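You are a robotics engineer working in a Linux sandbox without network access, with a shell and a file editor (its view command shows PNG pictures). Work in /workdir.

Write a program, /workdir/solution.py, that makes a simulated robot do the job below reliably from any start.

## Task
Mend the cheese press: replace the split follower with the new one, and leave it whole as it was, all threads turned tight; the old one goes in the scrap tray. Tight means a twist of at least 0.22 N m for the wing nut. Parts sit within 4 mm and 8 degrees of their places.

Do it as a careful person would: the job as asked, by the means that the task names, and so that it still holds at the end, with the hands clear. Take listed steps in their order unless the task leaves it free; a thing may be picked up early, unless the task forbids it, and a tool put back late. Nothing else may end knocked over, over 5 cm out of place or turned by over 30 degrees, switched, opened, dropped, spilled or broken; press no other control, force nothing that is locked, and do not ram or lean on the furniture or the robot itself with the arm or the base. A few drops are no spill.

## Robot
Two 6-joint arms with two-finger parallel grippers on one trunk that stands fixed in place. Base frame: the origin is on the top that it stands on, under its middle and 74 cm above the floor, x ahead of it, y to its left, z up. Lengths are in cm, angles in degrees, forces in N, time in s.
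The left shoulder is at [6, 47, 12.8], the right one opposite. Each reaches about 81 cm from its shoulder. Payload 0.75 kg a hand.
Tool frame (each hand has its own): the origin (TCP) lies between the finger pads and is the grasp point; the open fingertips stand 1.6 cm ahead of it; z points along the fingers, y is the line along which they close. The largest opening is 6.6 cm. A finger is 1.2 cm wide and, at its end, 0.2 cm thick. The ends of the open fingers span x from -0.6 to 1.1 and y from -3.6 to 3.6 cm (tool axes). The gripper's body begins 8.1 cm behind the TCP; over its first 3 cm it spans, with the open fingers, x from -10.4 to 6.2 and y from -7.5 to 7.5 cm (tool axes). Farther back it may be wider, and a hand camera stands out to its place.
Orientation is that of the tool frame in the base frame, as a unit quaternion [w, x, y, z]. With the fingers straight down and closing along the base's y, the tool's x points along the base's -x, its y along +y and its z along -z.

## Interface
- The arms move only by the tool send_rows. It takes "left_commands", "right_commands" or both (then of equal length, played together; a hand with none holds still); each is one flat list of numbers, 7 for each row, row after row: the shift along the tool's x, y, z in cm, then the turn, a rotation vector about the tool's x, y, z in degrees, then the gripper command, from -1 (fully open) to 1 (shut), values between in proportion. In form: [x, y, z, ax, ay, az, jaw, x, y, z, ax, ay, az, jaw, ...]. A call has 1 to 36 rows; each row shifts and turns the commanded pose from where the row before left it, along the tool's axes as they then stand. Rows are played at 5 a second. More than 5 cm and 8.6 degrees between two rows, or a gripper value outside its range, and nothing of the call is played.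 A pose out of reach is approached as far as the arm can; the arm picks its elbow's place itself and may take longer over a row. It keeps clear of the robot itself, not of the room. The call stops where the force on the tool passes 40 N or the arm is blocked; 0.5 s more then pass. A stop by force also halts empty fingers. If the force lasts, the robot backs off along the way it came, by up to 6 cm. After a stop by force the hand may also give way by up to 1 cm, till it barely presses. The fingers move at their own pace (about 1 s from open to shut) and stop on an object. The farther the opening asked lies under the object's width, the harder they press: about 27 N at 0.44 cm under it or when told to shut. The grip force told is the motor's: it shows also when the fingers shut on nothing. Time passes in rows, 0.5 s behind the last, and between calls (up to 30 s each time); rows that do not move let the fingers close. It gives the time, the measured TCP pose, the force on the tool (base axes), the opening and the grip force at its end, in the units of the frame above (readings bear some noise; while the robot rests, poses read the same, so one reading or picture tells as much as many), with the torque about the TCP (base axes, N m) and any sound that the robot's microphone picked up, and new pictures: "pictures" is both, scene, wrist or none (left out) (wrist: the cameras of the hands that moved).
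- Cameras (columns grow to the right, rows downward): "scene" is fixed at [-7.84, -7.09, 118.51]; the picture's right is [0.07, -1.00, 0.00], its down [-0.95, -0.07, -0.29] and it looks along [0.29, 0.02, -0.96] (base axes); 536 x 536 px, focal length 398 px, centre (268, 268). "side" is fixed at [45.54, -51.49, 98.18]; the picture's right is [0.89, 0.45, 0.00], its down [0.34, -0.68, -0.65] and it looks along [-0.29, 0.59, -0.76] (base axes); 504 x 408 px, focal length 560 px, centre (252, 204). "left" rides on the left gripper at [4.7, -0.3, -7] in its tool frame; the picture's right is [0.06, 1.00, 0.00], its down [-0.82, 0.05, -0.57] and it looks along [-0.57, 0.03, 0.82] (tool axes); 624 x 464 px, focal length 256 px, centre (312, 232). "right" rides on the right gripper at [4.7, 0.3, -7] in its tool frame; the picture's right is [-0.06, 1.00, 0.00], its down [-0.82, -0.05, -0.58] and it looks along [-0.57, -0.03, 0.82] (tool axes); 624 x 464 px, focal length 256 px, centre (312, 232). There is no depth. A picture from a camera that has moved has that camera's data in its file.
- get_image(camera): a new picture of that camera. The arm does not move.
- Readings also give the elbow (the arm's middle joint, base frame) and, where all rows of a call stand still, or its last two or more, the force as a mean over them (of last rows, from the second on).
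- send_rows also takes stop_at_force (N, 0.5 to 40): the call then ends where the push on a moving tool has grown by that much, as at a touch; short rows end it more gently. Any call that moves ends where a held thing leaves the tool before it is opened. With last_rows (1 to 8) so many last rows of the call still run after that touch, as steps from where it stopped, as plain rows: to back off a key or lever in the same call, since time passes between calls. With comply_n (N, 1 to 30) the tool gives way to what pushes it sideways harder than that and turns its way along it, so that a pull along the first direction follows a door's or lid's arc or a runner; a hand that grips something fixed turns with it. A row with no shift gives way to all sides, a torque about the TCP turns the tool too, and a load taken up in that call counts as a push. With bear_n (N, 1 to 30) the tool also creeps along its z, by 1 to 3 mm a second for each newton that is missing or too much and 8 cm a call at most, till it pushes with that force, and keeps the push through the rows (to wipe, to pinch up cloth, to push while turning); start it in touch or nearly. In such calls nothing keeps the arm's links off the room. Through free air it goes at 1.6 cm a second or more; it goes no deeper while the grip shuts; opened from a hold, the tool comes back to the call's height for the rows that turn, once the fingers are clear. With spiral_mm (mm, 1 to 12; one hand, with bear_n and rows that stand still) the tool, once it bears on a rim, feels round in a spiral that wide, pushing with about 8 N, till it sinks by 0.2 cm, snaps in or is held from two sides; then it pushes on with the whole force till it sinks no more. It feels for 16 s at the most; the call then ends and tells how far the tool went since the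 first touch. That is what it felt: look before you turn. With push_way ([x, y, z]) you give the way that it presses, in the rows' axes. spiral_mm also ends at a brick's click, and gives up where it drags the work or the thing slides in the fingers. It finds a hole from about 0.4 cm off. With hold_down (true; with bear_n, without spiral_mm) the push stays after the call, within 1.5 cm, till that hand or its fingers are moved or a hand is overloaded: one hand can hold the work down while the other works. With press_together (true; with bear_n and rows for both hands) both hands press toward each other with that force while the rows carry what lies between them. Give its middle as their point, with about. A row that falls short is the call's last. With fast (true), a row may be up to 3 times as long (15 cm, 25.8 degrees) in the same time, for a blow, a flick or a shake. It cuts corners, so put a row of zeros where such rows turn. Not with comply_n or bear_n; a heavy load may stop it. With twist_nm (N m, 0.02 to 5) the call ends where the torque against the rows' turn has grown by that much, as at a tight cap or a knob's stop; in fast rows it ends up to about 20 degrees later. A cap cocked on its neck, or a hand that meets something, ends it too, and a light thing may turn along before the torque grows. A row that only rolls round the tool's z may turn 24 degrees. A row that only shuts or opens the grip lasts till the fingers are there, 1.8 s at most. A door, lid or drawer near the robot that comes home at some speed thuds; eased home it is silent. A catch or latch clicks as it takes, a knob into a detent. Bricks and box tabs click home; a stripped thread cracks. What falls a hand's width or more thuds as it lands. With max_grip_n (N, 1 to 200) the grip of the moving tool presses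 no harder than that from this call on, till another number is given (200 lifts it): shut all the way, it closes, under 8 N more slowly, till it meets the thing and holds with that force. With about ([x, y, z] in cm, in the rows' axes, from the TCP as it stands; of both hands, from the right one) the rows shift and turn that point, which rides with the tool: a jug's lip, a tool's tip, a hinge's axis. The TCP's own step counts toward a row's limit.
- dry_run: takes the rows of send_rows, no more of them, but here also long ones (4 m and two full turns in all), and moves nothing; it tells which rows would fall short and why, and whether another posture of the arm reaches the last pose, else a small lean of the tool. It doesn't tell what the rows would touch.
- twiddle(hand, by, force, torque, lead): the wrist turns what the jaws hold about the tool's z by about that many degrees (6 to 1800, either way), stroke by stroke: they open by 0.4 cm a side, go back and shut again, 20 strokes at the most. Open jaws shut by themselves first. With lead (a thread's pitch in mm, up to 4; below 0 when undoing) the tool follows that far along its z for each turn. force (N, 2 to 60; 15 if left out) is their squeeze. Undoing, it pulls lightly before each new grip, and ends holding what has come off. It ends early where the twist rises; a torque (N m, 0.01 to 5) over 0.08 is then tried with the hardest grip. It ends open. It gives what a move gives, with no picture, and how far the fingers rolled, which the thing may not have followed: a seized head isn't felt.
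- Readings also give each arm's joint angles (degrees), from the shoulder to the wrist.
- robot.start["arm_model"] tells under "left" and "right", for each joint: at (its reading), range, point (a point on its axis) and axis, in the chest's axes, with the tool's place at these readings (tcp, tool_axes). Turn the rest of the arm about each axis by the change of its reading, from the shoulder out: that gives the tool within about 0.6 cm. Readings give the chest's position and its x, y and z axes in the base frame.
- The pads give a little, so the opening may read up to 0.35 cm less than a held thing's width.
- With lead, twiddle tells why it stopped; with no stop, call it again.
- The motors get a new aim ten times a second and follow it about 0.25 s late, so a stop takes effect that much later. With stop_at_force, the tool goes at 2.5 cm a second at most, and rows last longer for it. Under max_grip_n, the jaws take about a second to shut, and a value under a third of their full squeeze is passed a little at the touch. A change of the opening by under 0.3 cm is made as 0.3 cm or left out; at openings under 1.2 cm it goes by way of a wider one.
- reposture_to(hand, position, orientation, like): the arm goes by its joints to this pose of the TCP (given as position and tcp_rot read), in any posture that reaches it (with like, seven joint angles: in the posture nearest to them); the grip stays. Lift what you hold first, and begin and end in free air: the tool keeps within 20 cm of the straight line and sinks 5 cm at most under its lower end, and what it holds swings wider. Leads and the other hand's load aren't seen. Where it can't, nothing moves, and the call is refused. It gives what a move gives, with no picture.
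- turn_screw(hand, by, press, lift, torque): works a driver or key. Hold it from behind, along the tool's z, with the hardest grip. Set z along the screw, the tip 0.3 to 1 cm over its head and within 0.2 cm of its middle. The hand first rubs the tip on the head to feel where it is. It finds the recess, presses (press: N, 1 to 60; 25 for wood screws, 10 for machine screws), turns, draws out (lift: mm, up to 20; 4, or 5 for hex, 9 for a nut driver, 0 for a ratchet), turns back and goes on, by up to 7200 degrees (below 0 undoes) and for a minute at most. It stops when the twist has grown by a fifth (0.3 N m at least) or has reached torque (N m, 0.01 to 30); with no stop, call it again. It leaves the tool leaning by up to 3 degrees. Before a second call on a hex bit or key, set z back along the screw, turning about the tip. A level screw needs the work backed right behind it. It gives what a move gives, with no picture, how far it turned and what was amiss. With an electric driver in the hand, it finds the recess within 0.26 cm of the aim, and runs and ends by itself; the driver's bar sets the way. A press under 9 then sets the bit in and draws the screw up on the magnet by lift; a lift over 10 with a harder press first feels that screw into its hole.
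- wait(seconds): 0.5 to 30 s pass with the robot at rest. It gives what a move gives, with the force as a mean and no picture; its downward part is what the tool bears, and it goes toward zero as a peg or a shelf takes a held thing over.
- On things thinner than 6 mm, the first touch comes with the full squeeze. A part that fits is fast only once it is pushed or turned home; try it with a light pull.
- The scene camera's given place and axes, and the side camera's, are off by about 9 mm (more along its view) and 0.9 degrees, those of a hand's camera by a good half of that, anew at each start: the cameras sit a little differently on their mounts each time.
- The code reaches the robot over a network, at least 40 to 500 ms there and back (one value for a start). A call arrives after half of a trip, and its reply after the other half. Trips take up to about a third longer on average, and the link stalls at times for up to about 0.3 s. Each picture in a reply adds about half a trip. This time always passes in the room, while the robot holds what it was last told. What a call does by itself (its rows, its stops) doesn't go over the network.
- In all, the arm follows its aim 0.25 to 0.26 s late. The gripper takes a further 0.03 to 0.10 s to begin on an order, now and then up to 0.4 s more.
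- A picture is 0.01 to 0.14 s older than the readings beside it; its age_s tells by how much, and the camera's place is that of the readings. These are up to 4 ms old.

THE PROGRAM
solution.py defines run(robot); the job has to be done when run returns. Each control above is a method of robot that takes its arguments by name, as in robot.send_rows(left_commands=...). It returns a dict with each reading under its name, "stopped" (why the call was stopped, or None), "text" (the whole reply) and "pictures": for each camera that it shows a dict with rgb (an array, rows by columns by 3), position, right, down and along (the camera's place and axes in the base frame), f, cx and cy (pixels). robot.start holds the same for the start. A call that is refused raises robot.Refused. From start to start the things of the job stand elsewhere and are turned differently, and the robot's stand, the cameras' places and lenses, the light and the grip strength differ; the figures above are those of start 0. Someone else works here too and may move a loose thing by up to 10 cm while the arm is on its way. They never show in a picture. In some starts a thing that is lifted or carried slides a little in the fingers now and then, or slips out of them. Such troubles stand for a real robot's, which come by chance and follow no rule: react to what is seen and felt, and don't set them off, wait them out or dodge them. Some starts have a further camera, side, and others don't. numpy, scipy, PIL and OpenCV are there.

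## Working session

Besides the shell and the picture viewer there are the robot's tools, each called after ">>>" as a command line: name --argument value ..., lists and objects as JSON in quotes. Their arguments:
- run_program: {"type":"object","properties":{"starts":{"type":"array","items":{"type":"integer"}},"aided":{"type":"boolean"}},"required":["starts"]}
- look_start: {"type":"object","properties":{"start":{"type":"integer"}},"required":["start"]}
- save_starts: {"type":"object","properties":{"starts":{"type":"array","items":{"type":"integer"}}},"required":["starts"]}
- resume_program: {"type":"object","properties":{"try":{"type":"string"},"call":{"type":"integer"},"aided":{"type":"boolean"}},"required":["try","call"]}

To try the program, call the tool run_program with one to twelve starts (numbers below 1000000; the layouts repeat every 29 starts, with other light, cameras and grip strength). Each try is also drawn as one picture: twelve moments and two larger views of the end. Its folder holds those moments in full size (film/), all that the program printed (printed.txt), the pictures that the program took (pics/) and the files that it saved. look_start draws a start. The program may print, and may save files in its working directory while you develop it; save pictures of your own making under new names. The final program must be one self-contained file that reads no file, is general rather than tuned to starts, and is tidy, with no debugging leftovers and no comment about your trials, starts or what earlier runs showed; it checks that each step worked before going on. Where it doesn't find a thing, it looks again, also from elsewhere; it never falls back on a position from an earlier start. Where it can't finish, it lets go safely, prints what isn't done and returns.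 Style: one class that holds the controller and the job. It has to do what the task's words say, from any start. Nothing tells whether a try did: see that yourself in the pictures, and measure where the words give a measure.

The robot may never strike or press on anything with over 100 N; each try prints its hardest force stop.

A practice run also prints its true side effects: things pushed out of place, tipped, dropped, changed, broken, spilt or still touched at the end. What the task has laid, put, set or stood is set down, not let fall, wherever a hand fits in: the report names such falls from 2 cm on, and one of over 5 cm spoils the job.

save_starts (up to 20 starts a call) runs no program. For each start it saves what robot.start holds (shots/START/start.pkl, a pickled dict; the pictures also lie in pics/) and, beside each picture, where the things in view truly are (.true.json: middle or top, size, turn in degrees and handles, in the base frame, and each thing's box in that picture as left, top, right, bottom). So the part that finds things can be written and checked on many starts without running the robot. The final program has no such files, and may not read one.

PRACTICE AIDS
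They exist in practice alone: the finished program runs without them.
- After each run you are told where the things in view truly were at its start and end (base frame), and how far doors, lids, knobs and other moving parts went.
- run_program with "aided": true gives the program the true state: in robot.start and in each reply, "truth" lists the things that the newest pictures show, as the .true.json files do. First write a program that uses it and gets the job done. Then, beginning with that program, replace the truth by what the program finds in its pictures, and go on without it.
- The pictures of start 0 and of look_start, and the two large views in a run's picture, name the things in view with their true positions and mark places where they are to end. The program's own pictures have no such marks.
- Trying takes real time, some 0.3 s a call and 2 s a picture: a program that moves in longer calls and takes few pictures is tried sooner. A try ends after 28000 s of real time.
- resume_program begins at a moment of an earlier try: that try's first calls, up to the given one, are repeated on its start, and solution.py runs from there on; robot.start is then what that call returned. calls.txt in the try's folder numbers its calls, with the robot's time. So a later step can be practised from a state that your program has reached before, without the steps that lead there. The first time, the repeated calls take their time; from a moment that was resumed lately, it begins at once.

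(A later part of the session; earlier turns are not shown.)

View /tmp/m0.png

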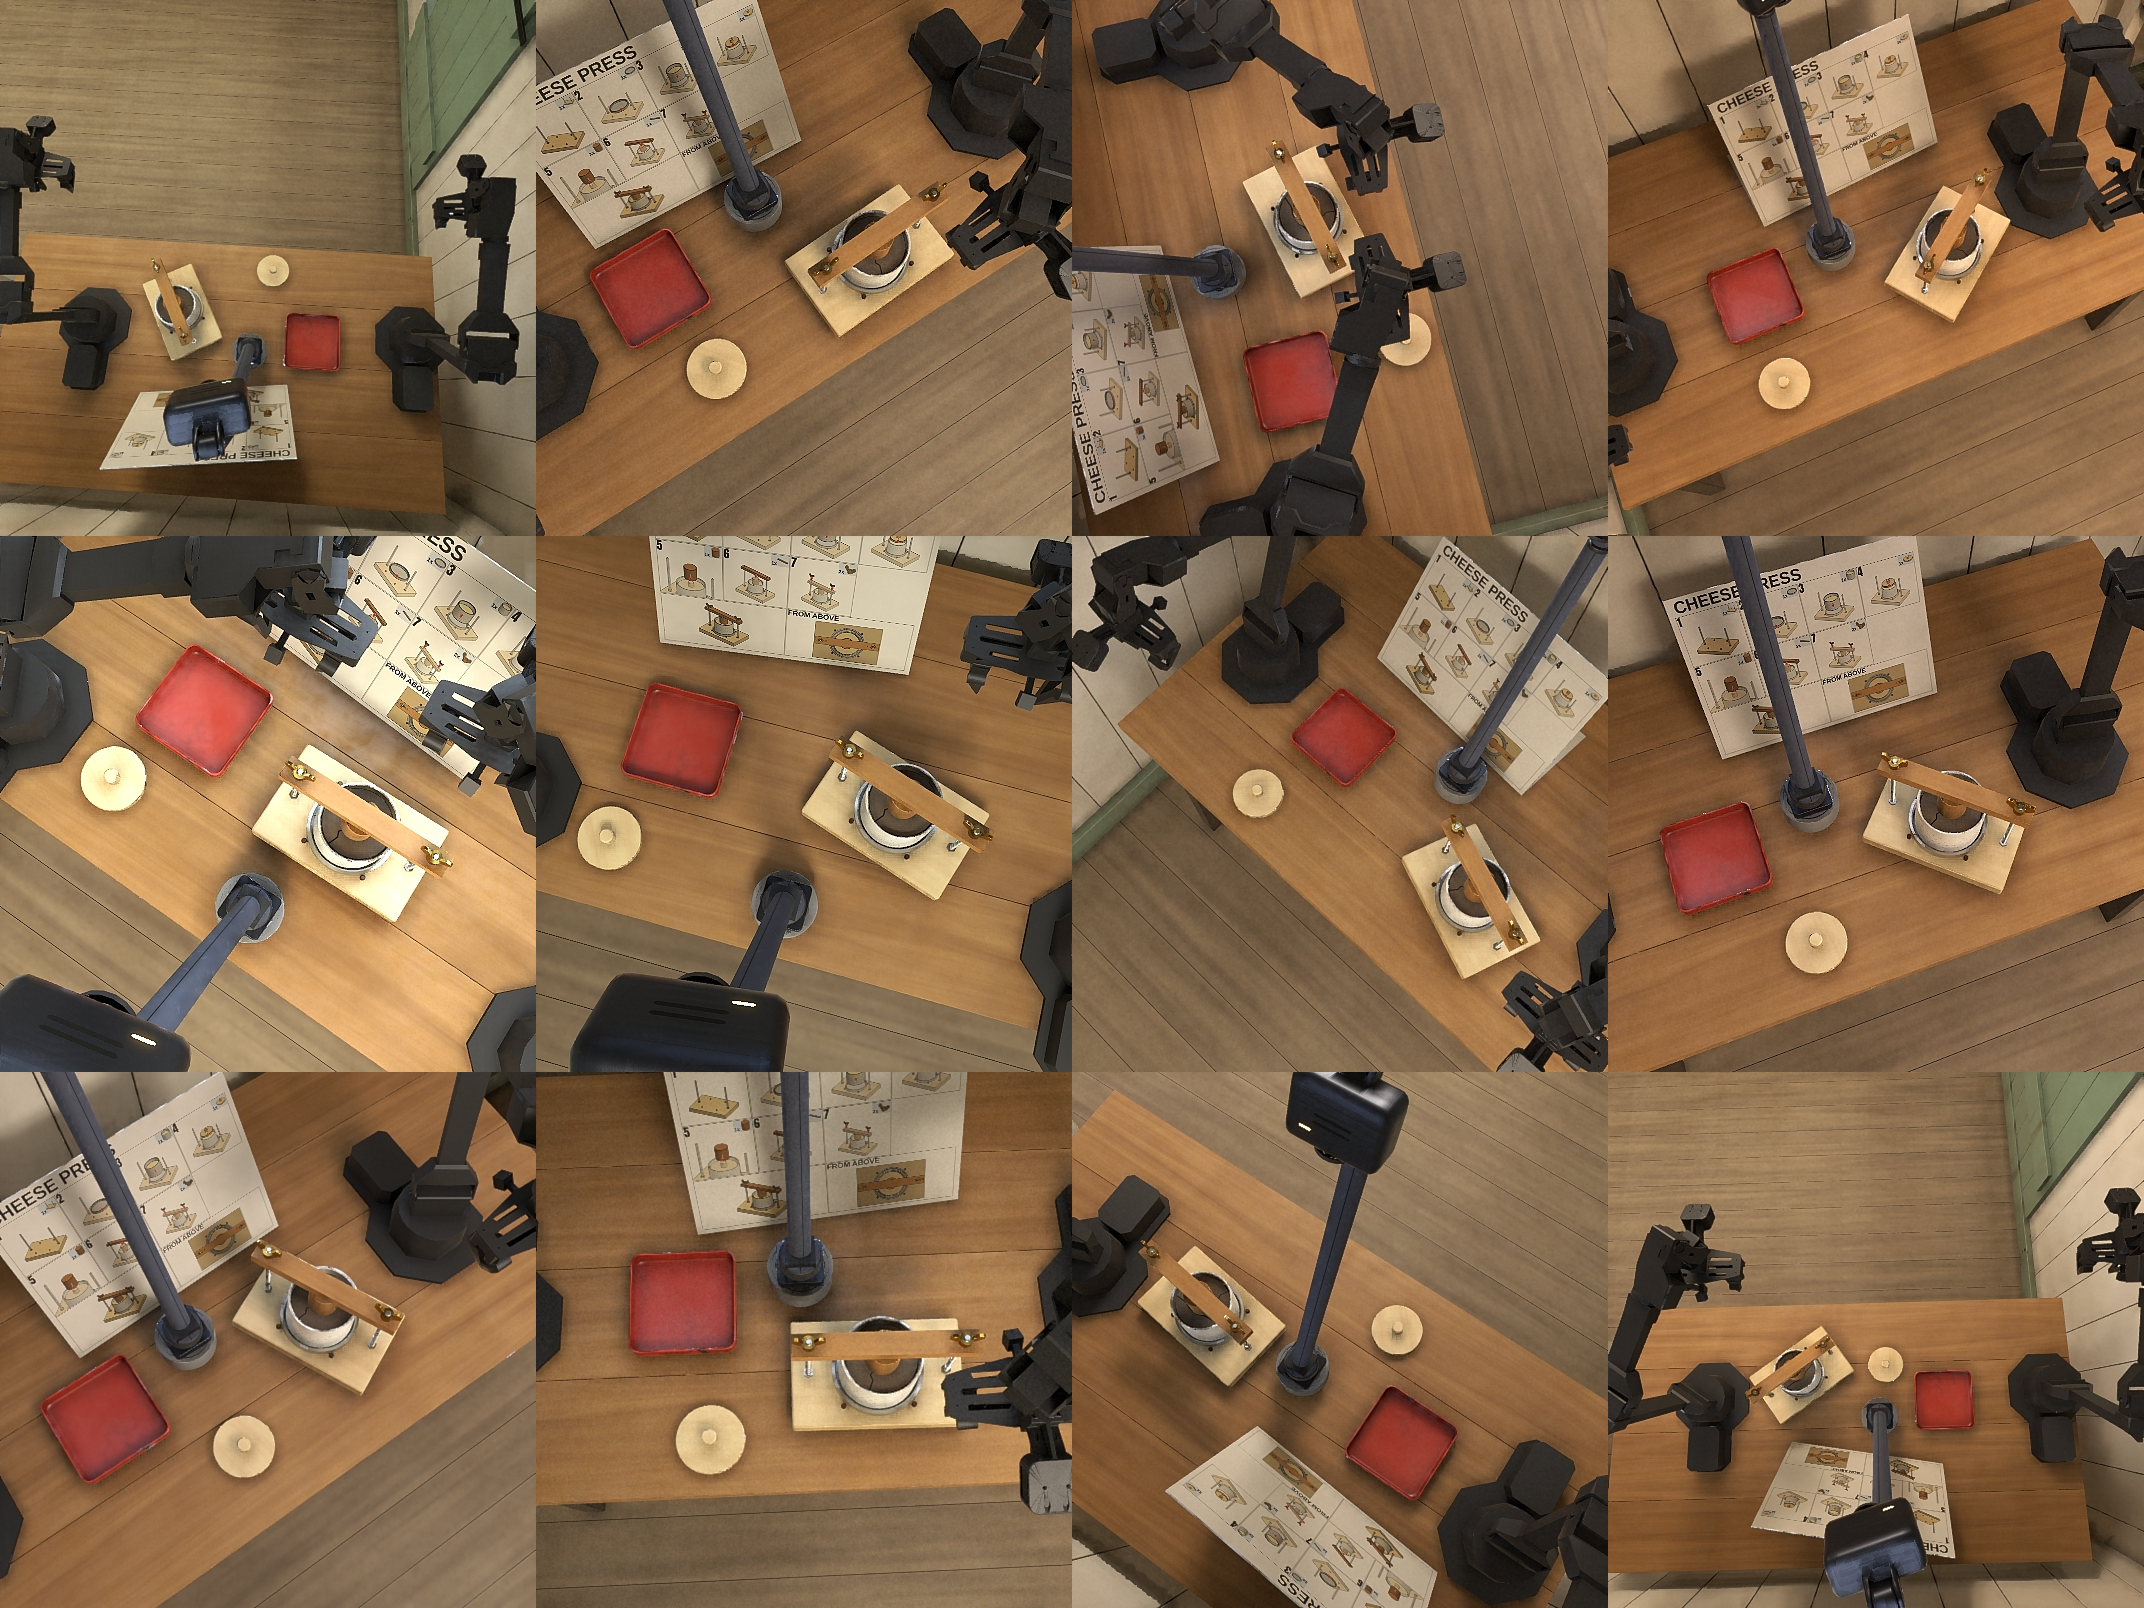

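View /tmp/m12.png

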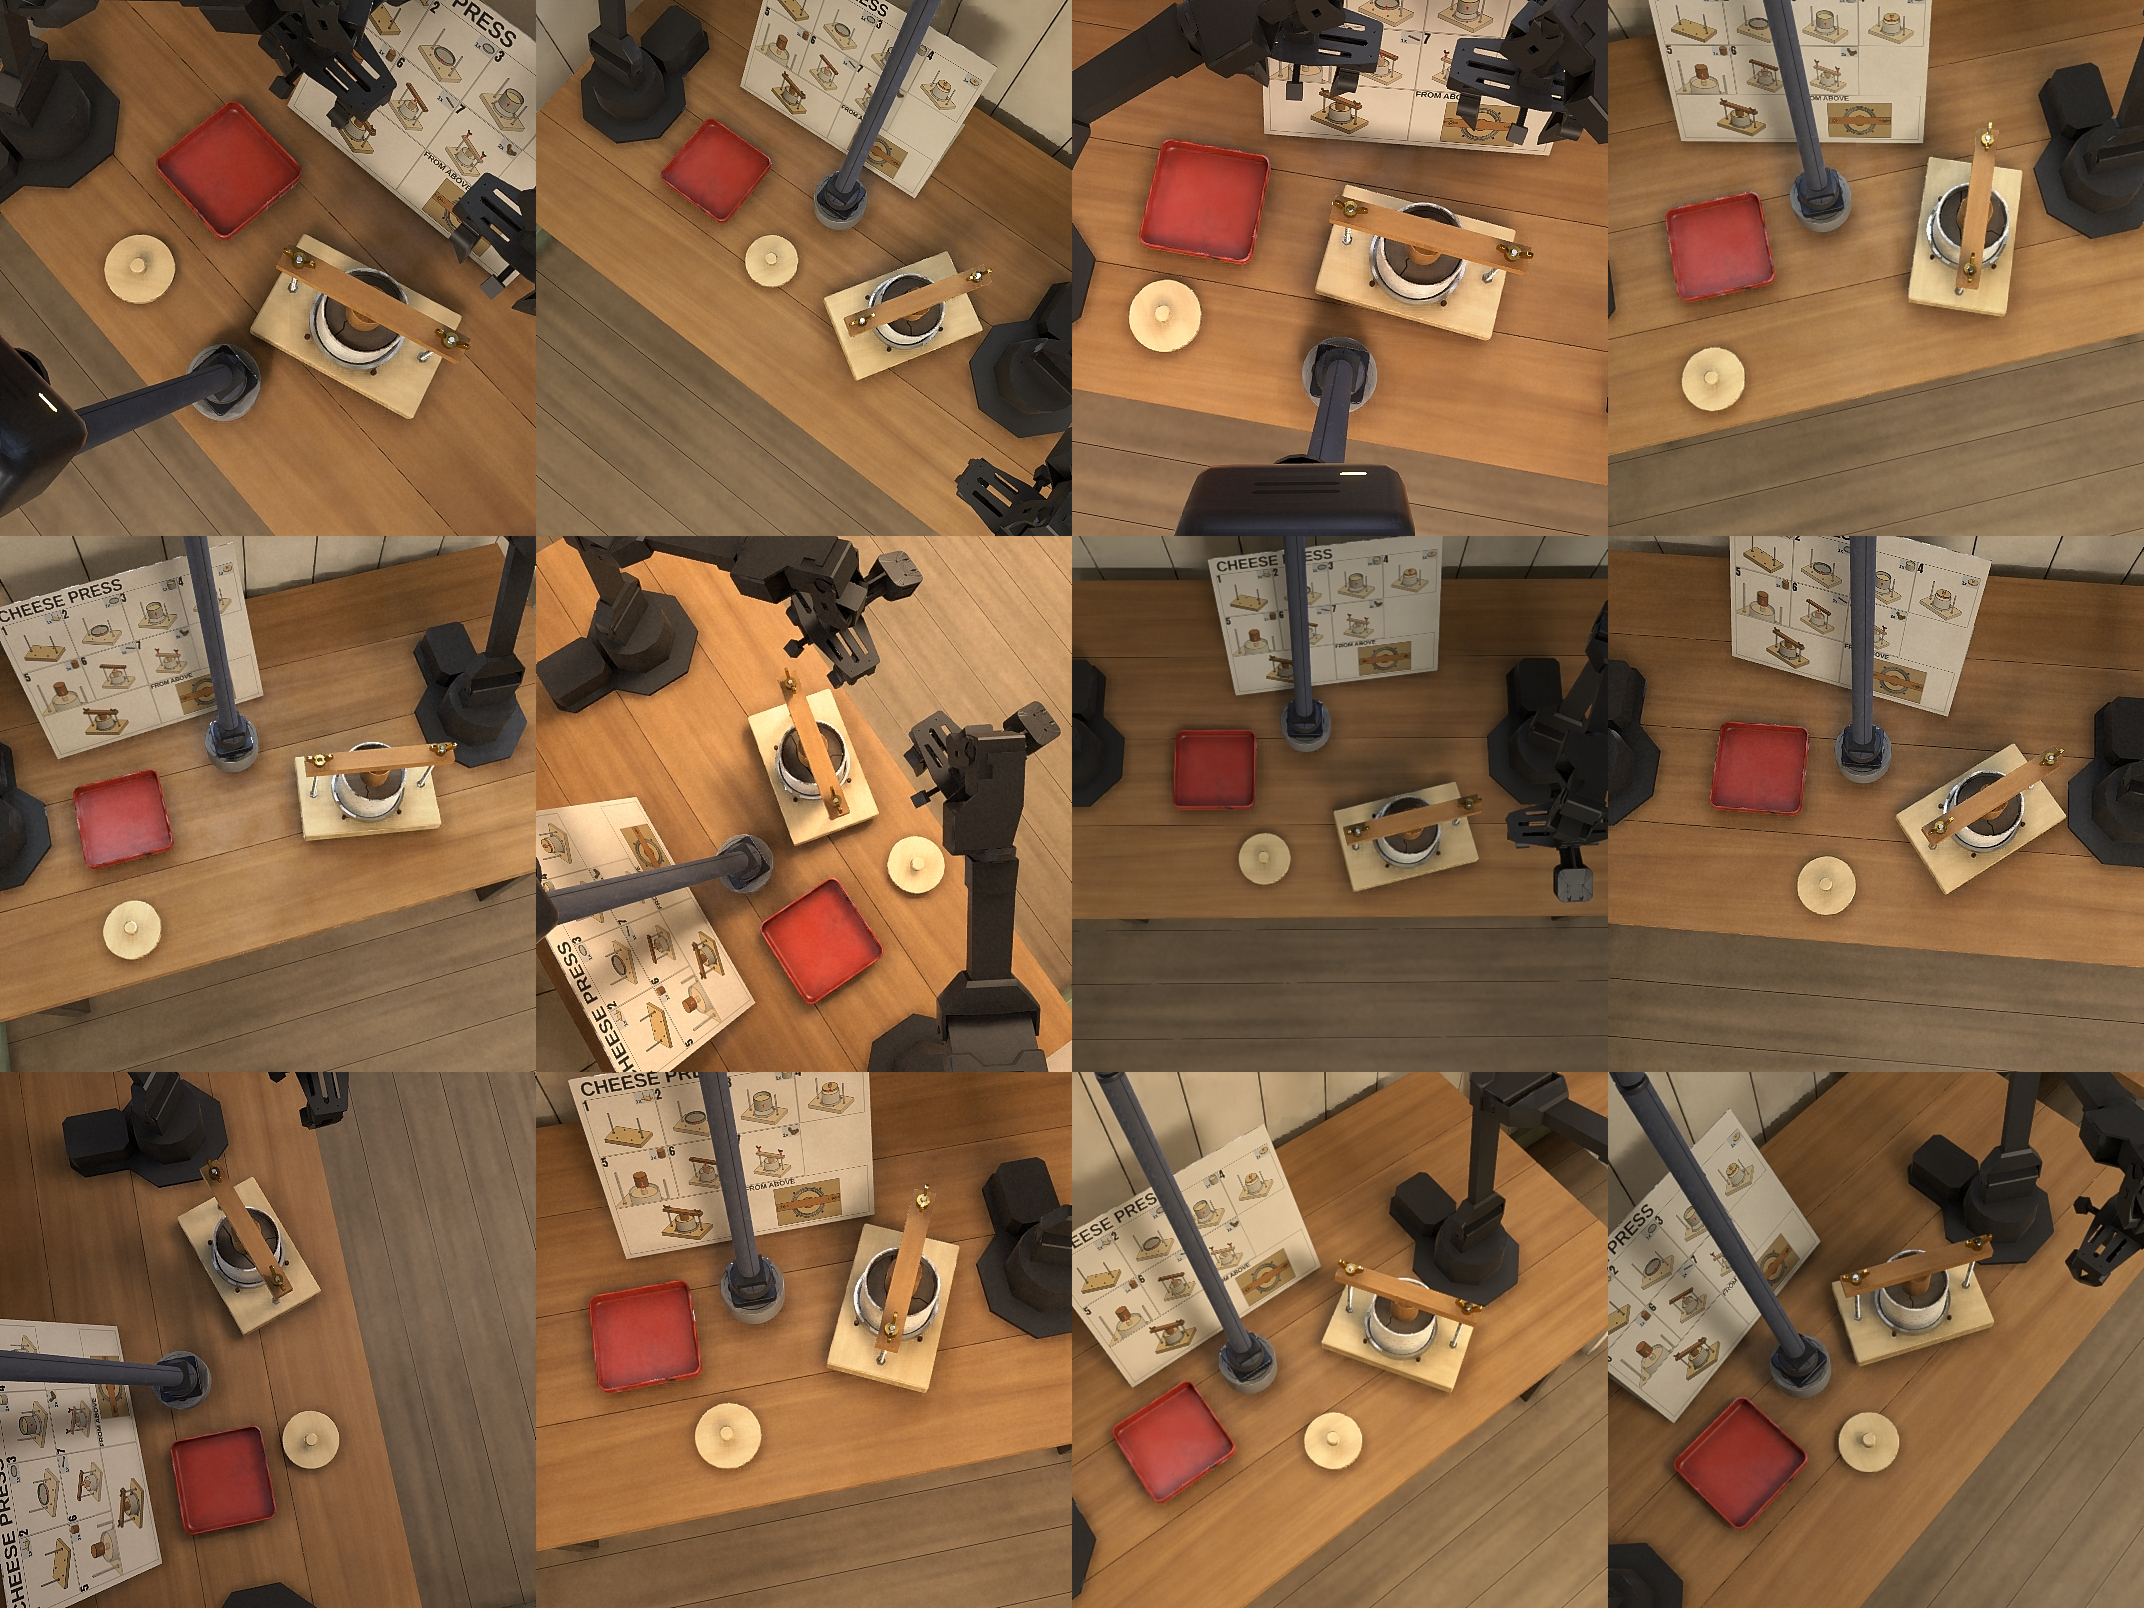

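```bash
cd /workdir && python3 -c "
from PIL import Image
a=Image.open('shots/21/pics/000_scene.png').crop((40,0,350,200)).resize((1240,800),Image.LANCZOS)
b=Image.open('shots/14/pics/000_scene.png').crop((230,170,480,350)).resize((1000,720),Image.LANCZOS)
m=Image.new('RGB',(2240,800)); m.paste(a,(0,0)); m.paste(b,(1240,0)); m.resize((1680,600)).save('/tmp/a.png')
m=Image.new('RGB',(624*3,464*2))
for k,(i,c) in enumerate([(1,'left'),(2,'left'),(9,'left'),(4,'right'),(5,'right'),(17,'left')]):
    m.paste(Image.open(f'shots/{i}/pics/000_{c}.png'),(624*(k%3),464*(k//3)))
m.save('/tmp/b.png')
import pickle
for i in range(29):
    s=pickle.load(open(f'shots/{i}/start.pkl','rb'))
    print(i,s['left_joint angles'],s['right_joint angles'],s['pictures']['side']['position'])
"; grep -o '{"name": "leaflet[^}]*}' shots/*/pics/000_scene.true.json
```

```text
0 [-3.5, -11.3, 0.0, 85.6, -0.2, 106.5, -3.6] [0.0, -19.1, 0.0, 90.9, 0.0, 108.9, 0.1] [ 45.54 -51.49  98.18]
1 [49.7, 6.3, 0.0, 65.3, 0.1, 109.3, 49.6] [0.0, -19.1, 0.0, 90.9, -0.2, 108.9, -0.1] [-21.27 -65.6   69.83]
2 [61.0, 27.5, 0.0, 33.1, 0.2, 120.2, 60.6] [59.8, 10.3, 0.0, 59.8, 0.1, 110.6, 59.4] [67.79 59.41 38.42]
3 [17.9, -20.4, 0.0, 82.6, -0.1, 118.5, 17.9] [0.1, -19.1, 0.0, 90.9, 0.0, 108.9, -0.1] [ 64.59 -59.83  74.33]
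4 [59.9, 13.7, 0.0, 55.1, 0.0, 112.0, 59.7] [60.0, 13.1, 0.0, 55.9, 0.2, 111.8, 59.7] [-43.92 -60.38  92.49]
5 [-0.2, -19.1, 0.0, 90.9, 0.1, 108.9, -0.2] [49.5, 3.9, 0.0, 68.4, 0.0, 108.6, 49.2] [-34.65  59.17  67.2 ]
6 [22.2, -10.5, 0.0, 84.7, 0.0, 106.5, 22.1] [0.1, -19.1, 0.0, 90.8, -0.1, 108.9, 0.1] [ 53.47 -55.19  87.26]
7 [11.6, -11.6, 0.0, 85.9, 0.1, 106.5, 11.6] [0.0, -19.1, 0.0, 90.9, -0.1, 108.9, 0.1] [ 71.73 177.41 131.5 ]
8 [35.2, -20.0, 0.0, 82.4, -0.1, 118.2, 35.1] [0.0, -19.1, 0.0, 90.8, -0.1, 109.0, 0.1] [ 69.32 -58.82  67.3 ]
9 [49.3, 1.8, 0.0, 70.9, 0.0, 108.0, 49.1] [0.0, -19.1, 0.0, 90.8, -0.1, 109.0, -0.2] [ 35.41 -59.78  95.43]
10 [0.1, -19.1, 0.0, 90.9, -0.1, 108.9, 0.0] [20.2, -13.1, 0.0, 87.2, 0.0, 106.5, 20.2] [-63.52 -59.73  44.12]
11 [35.7, -12.4, 0.0, 77.9, 0.2, 115.3, 35.6] [0.0, -19.1, 0.0, 90.9, -0.1, 108.9, 0.1] [150.4  118.02 134.19]
12 [59.8, 12.2, 0.0, 51.8, 0.0, 116.8, 59.5] [59.9, 12.3, 0.0, 57.1, 0.0, 111.4, 59.7] [-70.82 -94.33 107.69]
13 [8.4, -18.7, 0.0, 92.3, 0.0, 107.1, 8.4] [0.1, -19.1, 0.0, 90.9, 0.1, 109.0, 0.1] [ 64.5  183.53 125.25]
14 [60.4, 20.4, 0.0, 45.0, 0.0, 115.5, 60.1] [59.8, 12.3, 0.0, 57.1, 0.1, 111.4, 59.6] [-23.7   63.84  65.35]
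15 [0.2, -15.5, 0.0, 81.5, -0.1, 114.8, 0.1] [0.1, -19.1, 0.0, 90.9, -0.1, 108.9, -0.2] [ 48.09 -60.48  88.07]
16 [5.8, -21.6, 0.0, 94.7, 0.1, 107.5, 5.8] [0.1, -19.1, 0.0, 90.9, -0.1, 108.9, -0.1] [ 74.46 -55.85  69.32]
17 [59.7, 8.9, 0.0, 61.9, 0.0, 110.2, 59.4] [60.4, 20.5, 0.0, 44.8, 0.1, 115.6, 60.2] [70.91 57.25 44.55]
18 [21.7, -19.1, 0.0, 92.7, -0.1, 107.1, 21.6] [0.1, -19.1, 0.0, 90.8, 0.1, 108.9, 0.1] [ 65.51 -60.76  73.89]
19 [7.5, -20.3, 0.0, 93.7, -0.1, 107.3, 7.4] [0.1, -19.1, 0.0, 90.9, -0.1, 108.9, -0.2] [131.66 149.84 126.01]
20 [35.7, -14.6, 0.0, 88.8, -0.1, 106.6, 35.7] [0.0, -19.1, 0.0, 90.9, -0.2, 108.9, -0.1] [68.24 47.4  69.82]
21 [20.9, -15.5, 0.0, 79.7, -0.1, 116.5, 20.9] [0.0, -19.1, 0.0, 90.9, 0.1, 109.0, -0.1] [ 48.15 178.64 132.45]
22 [-1.5, -13.7, 0.0, 87.9, -0.1, 106.5, -1.5] [0.0, -19.1, 0.0, 90.8, -0.2, 108.9, -0.2] [-22.74   2.71 111.85]
23 [35.9, -14.1, 0.0, 88.2, -0.1, 106.6, 35.8] [0.2, -19.1, 0.0, 90.9, -0.1, 108.9, 0.1] [ 72.36 -51.91  69.59]
24 [16.2, -14.1, 0.0, 88.3, -0.1, 106.6, 16.0] [0.2, -19.1, 0.0, 91.0, -0.2, 108.9, -0.2] [ 64.47 -60.94 123.9 ]
25 [36.0, -11.1, 0.0, 79.7, 0.1, 112.2, 35.9] [0.1, -19.1, 0.0, 90.9, -0.1, 108.9, 0.2] [ 63.62 -62.16 120.54]
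26 [59.9, 13.5, 0.0, 55.3, 0.0, 112.0, 59.6] [60.6, 22.0, 0.0, 42.4, 0.1, 116.5, 60.3] [-32.58  51.49  64.72]
27 [49.5, 4.2, 0.0, 68.0, 0.0, 108.6, 49.3] [0.1, -19.1, 0.0, 90.8, -0.1, 108.9, 0.1] [112.89 138.7  132.65]
28 [30.0, -7.2, 0.0, 81.4, -0.1, 106.7, 30.0] [0.0, -19.1, 0.0, 90.9, 0.1, 109.0, 0.1] [101.21 106.76 101.7 ]
shots/10/pics/000_scene.true.json:{"name": "leaflet", "centre": [24.8, 19.2, 13.3], "size": [42.0, 19.3, 26.5], "yaw": -94.0, "tilt": 0, "foot_top_z": [0.0, 26.5], "box": [93, 354, 365, 536]}
shots/12/pics/000_scene.true.json:{"name": "leaflet", "centre": [46.5, 5.5, 13.3], "size": [42.0, 19.3, 26.5], "yaw": -84.0, "tilt": 0, "foot_top_z": [0.0, 26.5], "box": [287, 0, 536, 286]}
shots/14/pics/000_scene.true.json:{"name": "leaflet", "centre": [44.6, -2.9, 13.3], "size": [42.0, 19.3, 26.5], "yaw": -84.0, "tilt": 0, "foot_top_z": [0.0, 26.5], "box": [191, 0, 493, 155]}
shots/26/pics/000_scene.true.json:{"name": "leaflet", "centre": [49.0, 10.1, 13.3], "size": [42.0, 19.3, 26.5], "yaw": -85.0, "tilt": 0, "foot_top_z": [0.0, 26.5], "box": [0, 0, 345, 135]}
shots/4/pics/000_scene.true.json:{"name": "leaflet", "centre": [45.7, 3.3, 13.3], "size": [42.0, 19.3, 26.5], "yaw": -94.0, "tilt": 0, "foot_top_z": [0.0, 26.5], "box": [260, 0, 536, 243]}
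shots/5/pics/000_scene.true.json:{"name": "leaflet", "centre": [48.9, 12.5, 13.3], "size": [42.0, 19.3, 26.5], "yaw": -82.0, "tilt": 0, "foot_top_z": [0.0, 26.5], "box": [113, 0, 405, 139]}
```

View /tmp/a.png

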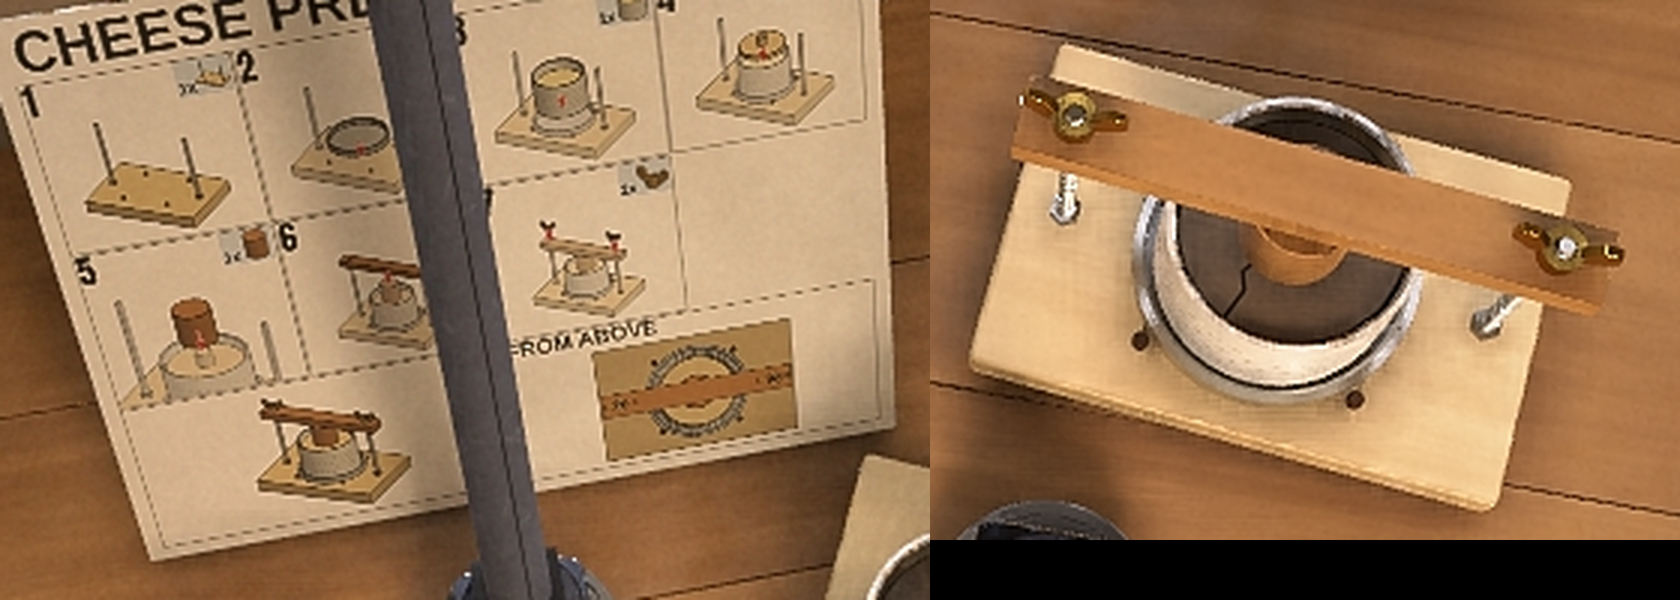

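View /tmp/b.png

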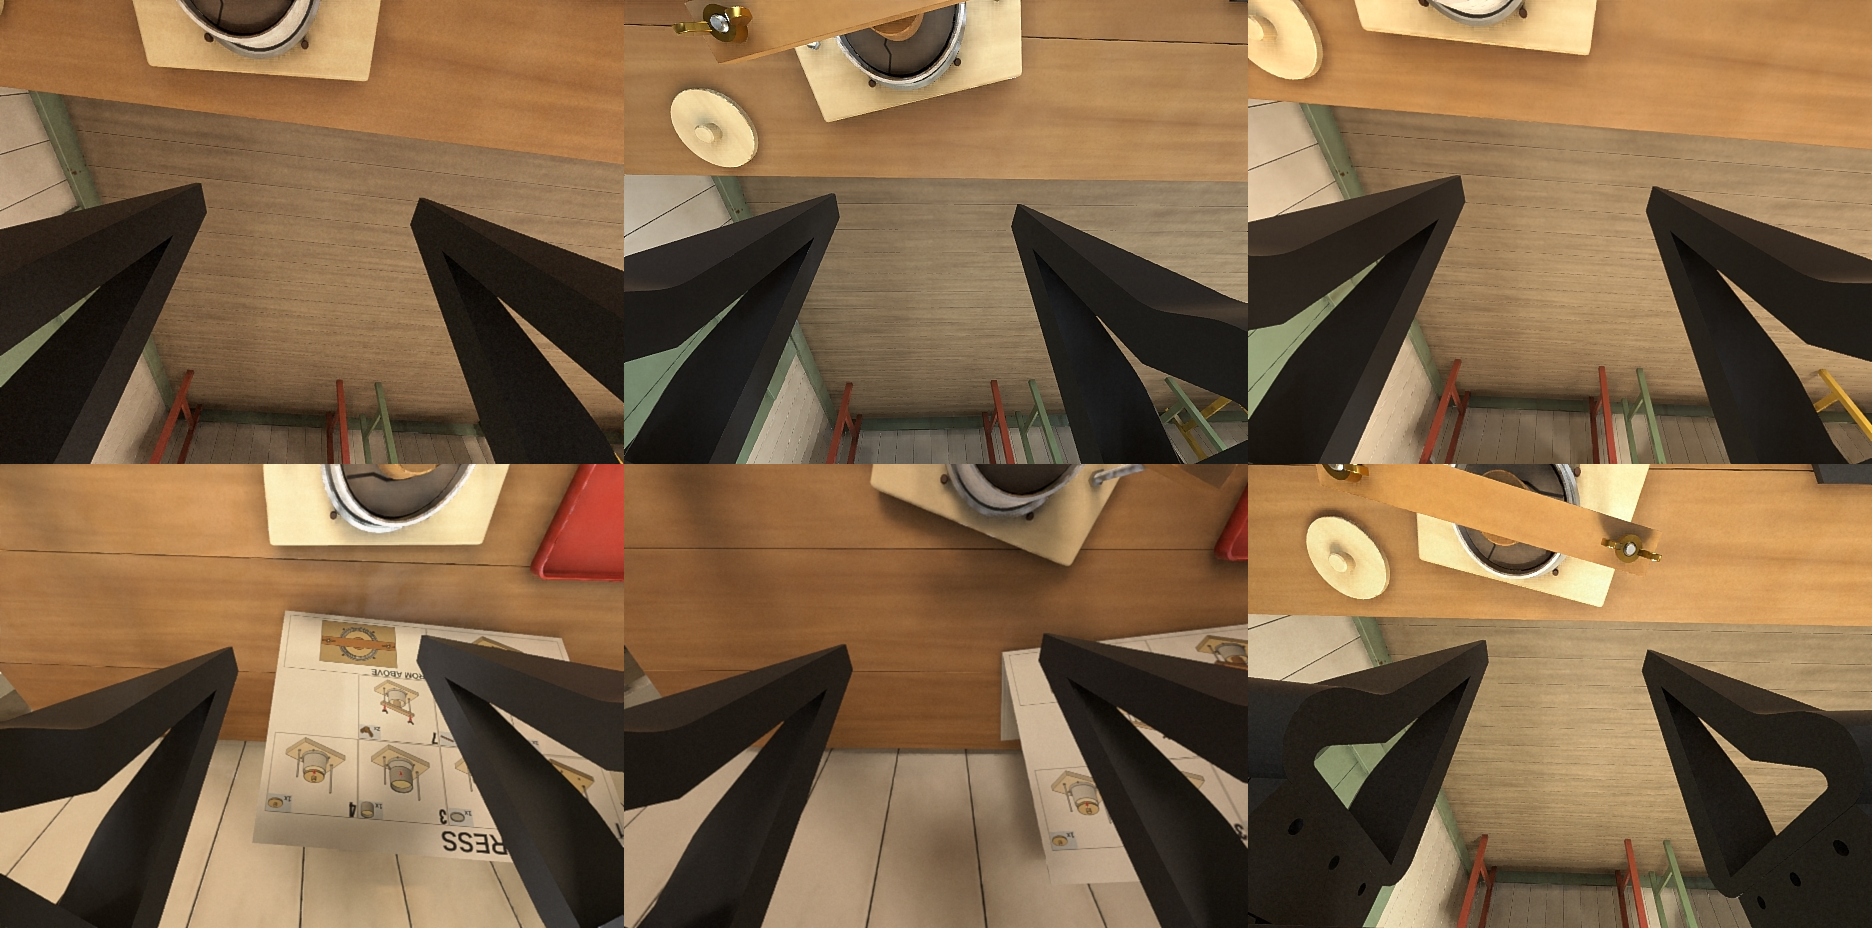

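```bash
mkdir -p /workdir/dev && cd /workdir && cat > dev/exp_base.py <<'EOF'
import numpy as np, pickle, time
from scipy.spatial.transform import Rotation as Rot
def q2R(q): return Rot.from_quat([q[1],q[2],q[3],q[0]]).as_matrix()
def down(yaw):
    # yaw: direction (deg) in which the camera looks; tool x = -that
    return Rot.from_euler('z',yaw,degrees=True).as_matrix()@np.diag([-1.,1,-1])
class Ex:
    def __init__(s,robot):
        s.r=robot; s.last=robot.start; s.log=[]
        s.cmd={h:[np.array(s.last[h+'_position'],float),q2R(s.last[h+'_tcp_rot'])] for h in('left','right')}
        s.jaw={h:(-1. if s.last[h+'_finger_force']<3 else 1.) for h in('left','right')}
        s.truth=s.last.get('truth')
    def rec(s,tag,o,h=None,show=True):
        if 'left_position' in o: s.last=o
        if o.get('truth'): s.truth=o['truth']
        s.log.append((tag,{k:v for k,v in o.items()},{k:[v[0].copy(),v[1].copy()] for k,v in s.cmd.items()}))
        if h and show:
            p=np.array(o[h+'_position']);R=q2R(o[h+'_tcp_rot'])
            print(len(s.log)-1,tag,'t',o['clock'],'p',p,'p-cmd',np.round(p-s.cmd[h][0],2),'rot',np.round(Rot.from_matrix(R@s.cmd[h][1].T).as_rotvec(degrees=True),1),'F',o[h+'_wrist_force'],'T',o[h+'_ft_torque'],'w',o[h+'_gripper_width'],o[h+'_finger_force'],o['stopped'] or '')
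        return o
    def go(s,h,p=None,R=None,jaw=None,step=2.5,rstep=7,hold=0,tag='go',**kw):
        p0,R0=s.cmd[h]
        p=p0 if p is None else np.array(p,float); R=R0 if R is None else R
        if jaw is not None: s.jaw[h]=jaw
        rv=Rot.from_matrix(R0.T@R).as_rotvec(degrees=True)
        n=int(max(1,np.ceil(np.linalg.norm(p-p0)/step),np.ceil(np.linalg.norm(rv)/rstep)))
        rows=[];Rc=R0
        for i in range(n):
            rows.append(list(Rc.T@(p-p0)/n)+list(rv/n)+[s.jaw[h]]); Rc=Rc@Rot.from_rotvec(rv/n,degrees=True).as_matrix()
        rows+=[[0]*6+[s.jaw[h]]]*hold
        s.cmd[h]=[p.copy(),R.copy()]
        for k in range(0,len(rows),36):
            kk=dict(kw)
            if k+36<len(rows): kk.pop('pictures',None)
            o=s.r.send_rows(**{h+'_commands':[float(x) for r in rows[k:k+36] for x in r]},**kk)
            if o['stopped']: break
        return s.rec(tag,o,h)
    def rel(s,h,d,**kw): return s.go(h,s.cmd[h][0]+np.array(d,float),**kw)
    def things(s,name):
        t=s.truth['things'] if isinstance(s.truth,dict) else s.truth
        return [x for x in t if x['name']==name]
    def save(s): pickle.dump(s.log,open('log.pkl','wb'))
EOF
cat > dev/e1.py <<'EOF'
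def run(robot):
    e=Ex(robot);h='left'
    print([a for a in dir(robot) if not a.startswith('_')], list(robot.start.keys()))
    try:
        for j in (-0.5,0,0.5,1,-1):
            o=e.go(h,jaw=j,pictures='wrist',tag='jaw')
        print(o['text'])
        c=np.array(e.things('press base')[0]['centre']); 
        e.go(h,[c[0]-8,c[1]+8,30],down(-20),pictures='wrist')
        e.go(h,hold=3)
        e.go(h,[c[0],c[1]+18,29],down(-90),pictures='wrist')
        e.go(h,[c[0],c[1]+10,24],down(-90),pictures='wrist')
        for ax in range(3):
            for d in [0.15]*6+[-0.15]*12+[0.15]*6:
                v=np.zeros(3);v[ax]=d
                e.rel(h,v,tag='small',**({'pictures':'wrist'} if len(e.log)%2==0 else {}))
        print(robot.dry_run(left_commands=[0,0,-50,0,0,0,-1]))
        e.go(h,[c[0],c[1],24],down(0),pictures='both')
        e.go(h,[c[0],c[1]-10,24],down(-90),pictures='both')
    finally: e.save()
EOF
cat dev/exp_base.py dev/e1.py > solution.py
```

```text
(no output)
```

>>> run_program --starts '[9]' --aided true

```text
start 9: the program ran to its end; ended at 83 s after 84 calls; force stops 0; side effects: none; picture: runs/003_start9/film.png
truly, at the start (base frame, cm): press base middle [16.5, 10.5, 9.3], turned 89.0 degrees; whey pan middle [16.5, 10.5, 3.8], turned 89.0 degrees; cheese mould middle [16.5, 10.5, 7.4], turned 89.0 degrees; new follower middle [25.0, -14.1, 1.6], turned 83.0 degrees; pusher block middle [16.5, 10.5, 12.7], turned 89.0 degrees; press bar middle [16.5, 10.5, 16.1], turned 89.0 degrees; wing nut middle [16.4, 0.5, 18.2], turned 89.0 degrees; wing nut middle [16.7, 20.5, 18.2], turned 89.0 degrees; split follower middle [16.5, 10.5, 10.5], turned 89.0 degrees; scrap top [4.0, -18.0, 0.4], turned 90.0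 degrees
truly, at the end (base frame, cm): press base middle [16.5, 10.5, 9.3], turned 89.0 degrees; whey pan middle [16.5, 10.5, 3.8], turned 89.0 degrees; cheese mould middle [16.5, 10.5, 7.4], turned 89.0 degrees; new follower middle [25.0, -14.1, 1.6], turned 83.0 degrees; pusher block middle [16.5, 10.5, 12.7], turned 89.0 degrees; press bar middle [16.5, 10.5, 16.1], turned 89.0 degrees; wing nut middle [16.4, 0.5, 18.2], turned 89.0 degrees; wing nut middle [16.7, 20.5, 18.2], turned 89.0 degrees; split follower middle [16.5, 10.5, 10.5], turned 89.0 degrees; scrap top [4.0, -18.0, 0.4], turned 90.0 degrees; scrap tray middle [4.0, -18.0, 1.3], turned 90.0 degrees; leaflet middle [-19.6, 3.9, 13.3], turned 96.0 degrees
-0.02] w 6.59 0.0 
78 small t 74.0 p [16.44 20.55 23.33] p-cmd [-0.06  0.05 -0.37] rot [ 0.5 -0.2  0.2] F [-0.2, 1.1, -6.1] T [-0.31, -0.15, 0.05] w 6.59 0.1 
79 small t 74.9 p [16.45 20.56 23.44] p-cmd [-0.05  0.06 -0.41] rot [ 0.5 -0.2  0.2] F [-1.3, 1.3, -5.9] T [-0.32, -0.13, 0.03] w 6.59 0.1 
80 small t 75.7 p [16.45 20.55 23.62] p-cmd [-0.05  0.05 -0.38] rot [ 0.4 -0.2  0.2] F [-1.0, 1.8, -6.5] T [-0.33, -0.1, 0.0] w 6.59 0.0 
{'stopped': None, 'text': 'left hand would fall short: row 1 (row 1: joint 5 at its end (1 is at the shoulder); short by 33.2 cm and 0.0 degrees; no clear posture reaches the last pose from here)', 'left hand would fall short': 'row 1 (row 1: joint 5 at its end (1 is at the shoulder); short by 33.2 cm and 0.0 degrees; no clear posture reaches the last pose from here)', 'truth': [{'name': 'press base', 'centre': [16.5, 10.5, 9.3], 'size': [25.0, 16.0, 18.5], 'yaw': 89.0, 'tilt': 0, 'foot_top_z': [0.0, 18.5]}, {'name': 'whey pan', 'centre': [16.5, 10.5, 3.8], 'size': [13.2, 13.2, 1.6], 'yaw': 89.0, 'tilt': 0, 'foot_top_z':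 [3.0, 4.6]}, {'name': 'cheese mould', 'centre': [16.5, 10.5, 7.4], 'size': [11.2, 11.2, 8.0], 'yaw': 89.0, 'tilt': 0, 'foot_top_z': [3.4, 11.4]}, {'name': 'new follower', 'centre': [25.0, -14.1, 1.6], 'size': [10.0, 10.0, 3.1], 'yaw': 83.0, 'tilt': 0, 'foot_top_z': [0.0, 3.1]}, {'name': 'pusher block', 'centre': [16.5, 10.5, 12.7], 'size': [4.8, 4.8, 5.0], 'yaw': 89.0, 'tilt': 0, 'foot_top_z': [10.2, 15.2]}, {'name': 'press bar', 'centre': [16.5, 10.5, 16.1], 'size': [24.4, 3.2, 1.8], 'yaw': 89.0, 'tilt': 0, 'foot_top_z': [15.2, 17.0]}, {'name': 'wing nut', 'centre': [16.4, 0.5, 18.2], 'size': [4.4, 1.8, 2.5], 'yaw': 89.0, 'tilt': 0, 'foot_top_z': [17.0, 19.4]}, {'name': 'wing nut', 'centre': [16.7, 20.5, 18.2], 'size': [4.4, 1.8, 2.5], 'yaw': 89.0, 'tilt': 0, 'foot_top_z': [17.0, 19.4]}, {'name': 'split follower', 'centre': [16.5, 10.5, 10.5], 'size': [10.0, 10.0, 3.1], 'yaw': 89.0, 'tilt': 0, 'foot_top_z': [9.0, 12.1]}, {'name': 'scrap', 'top': [4.0, -18.0, 0.4], 'size': [15.4, 15.4], 'yaw': 90.0}, {'name': 'leaflet', 'centre': [-19.6, 3.9, 13.3], 'size': [42.0, 19.3, 26.5], 'yaw': 96.0, 'tilt': 0, 'foot_top_z': [0.0, 26.5]}], 'pictures': {}}
81 go t 79.1 p [16.52 10.77 23.86] p-cmd [ 0.02  0.27 -0.14] rot [ 0.2 -0.3  0. ] F [-2.6, 9.7, -5.0] T [-0.16, 0.0, 0.0] w 6.59 0.1 
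82 go t 82.4 p [16.61  0.61 23.94] p-cmd [ 0.11  0.11 -0.06] rot [ 0.3 -0.3  0.2] F [-3.4, 16.9, -8.6] T [-0.3, -0.19, 0.02] w 6.59 0.1
```

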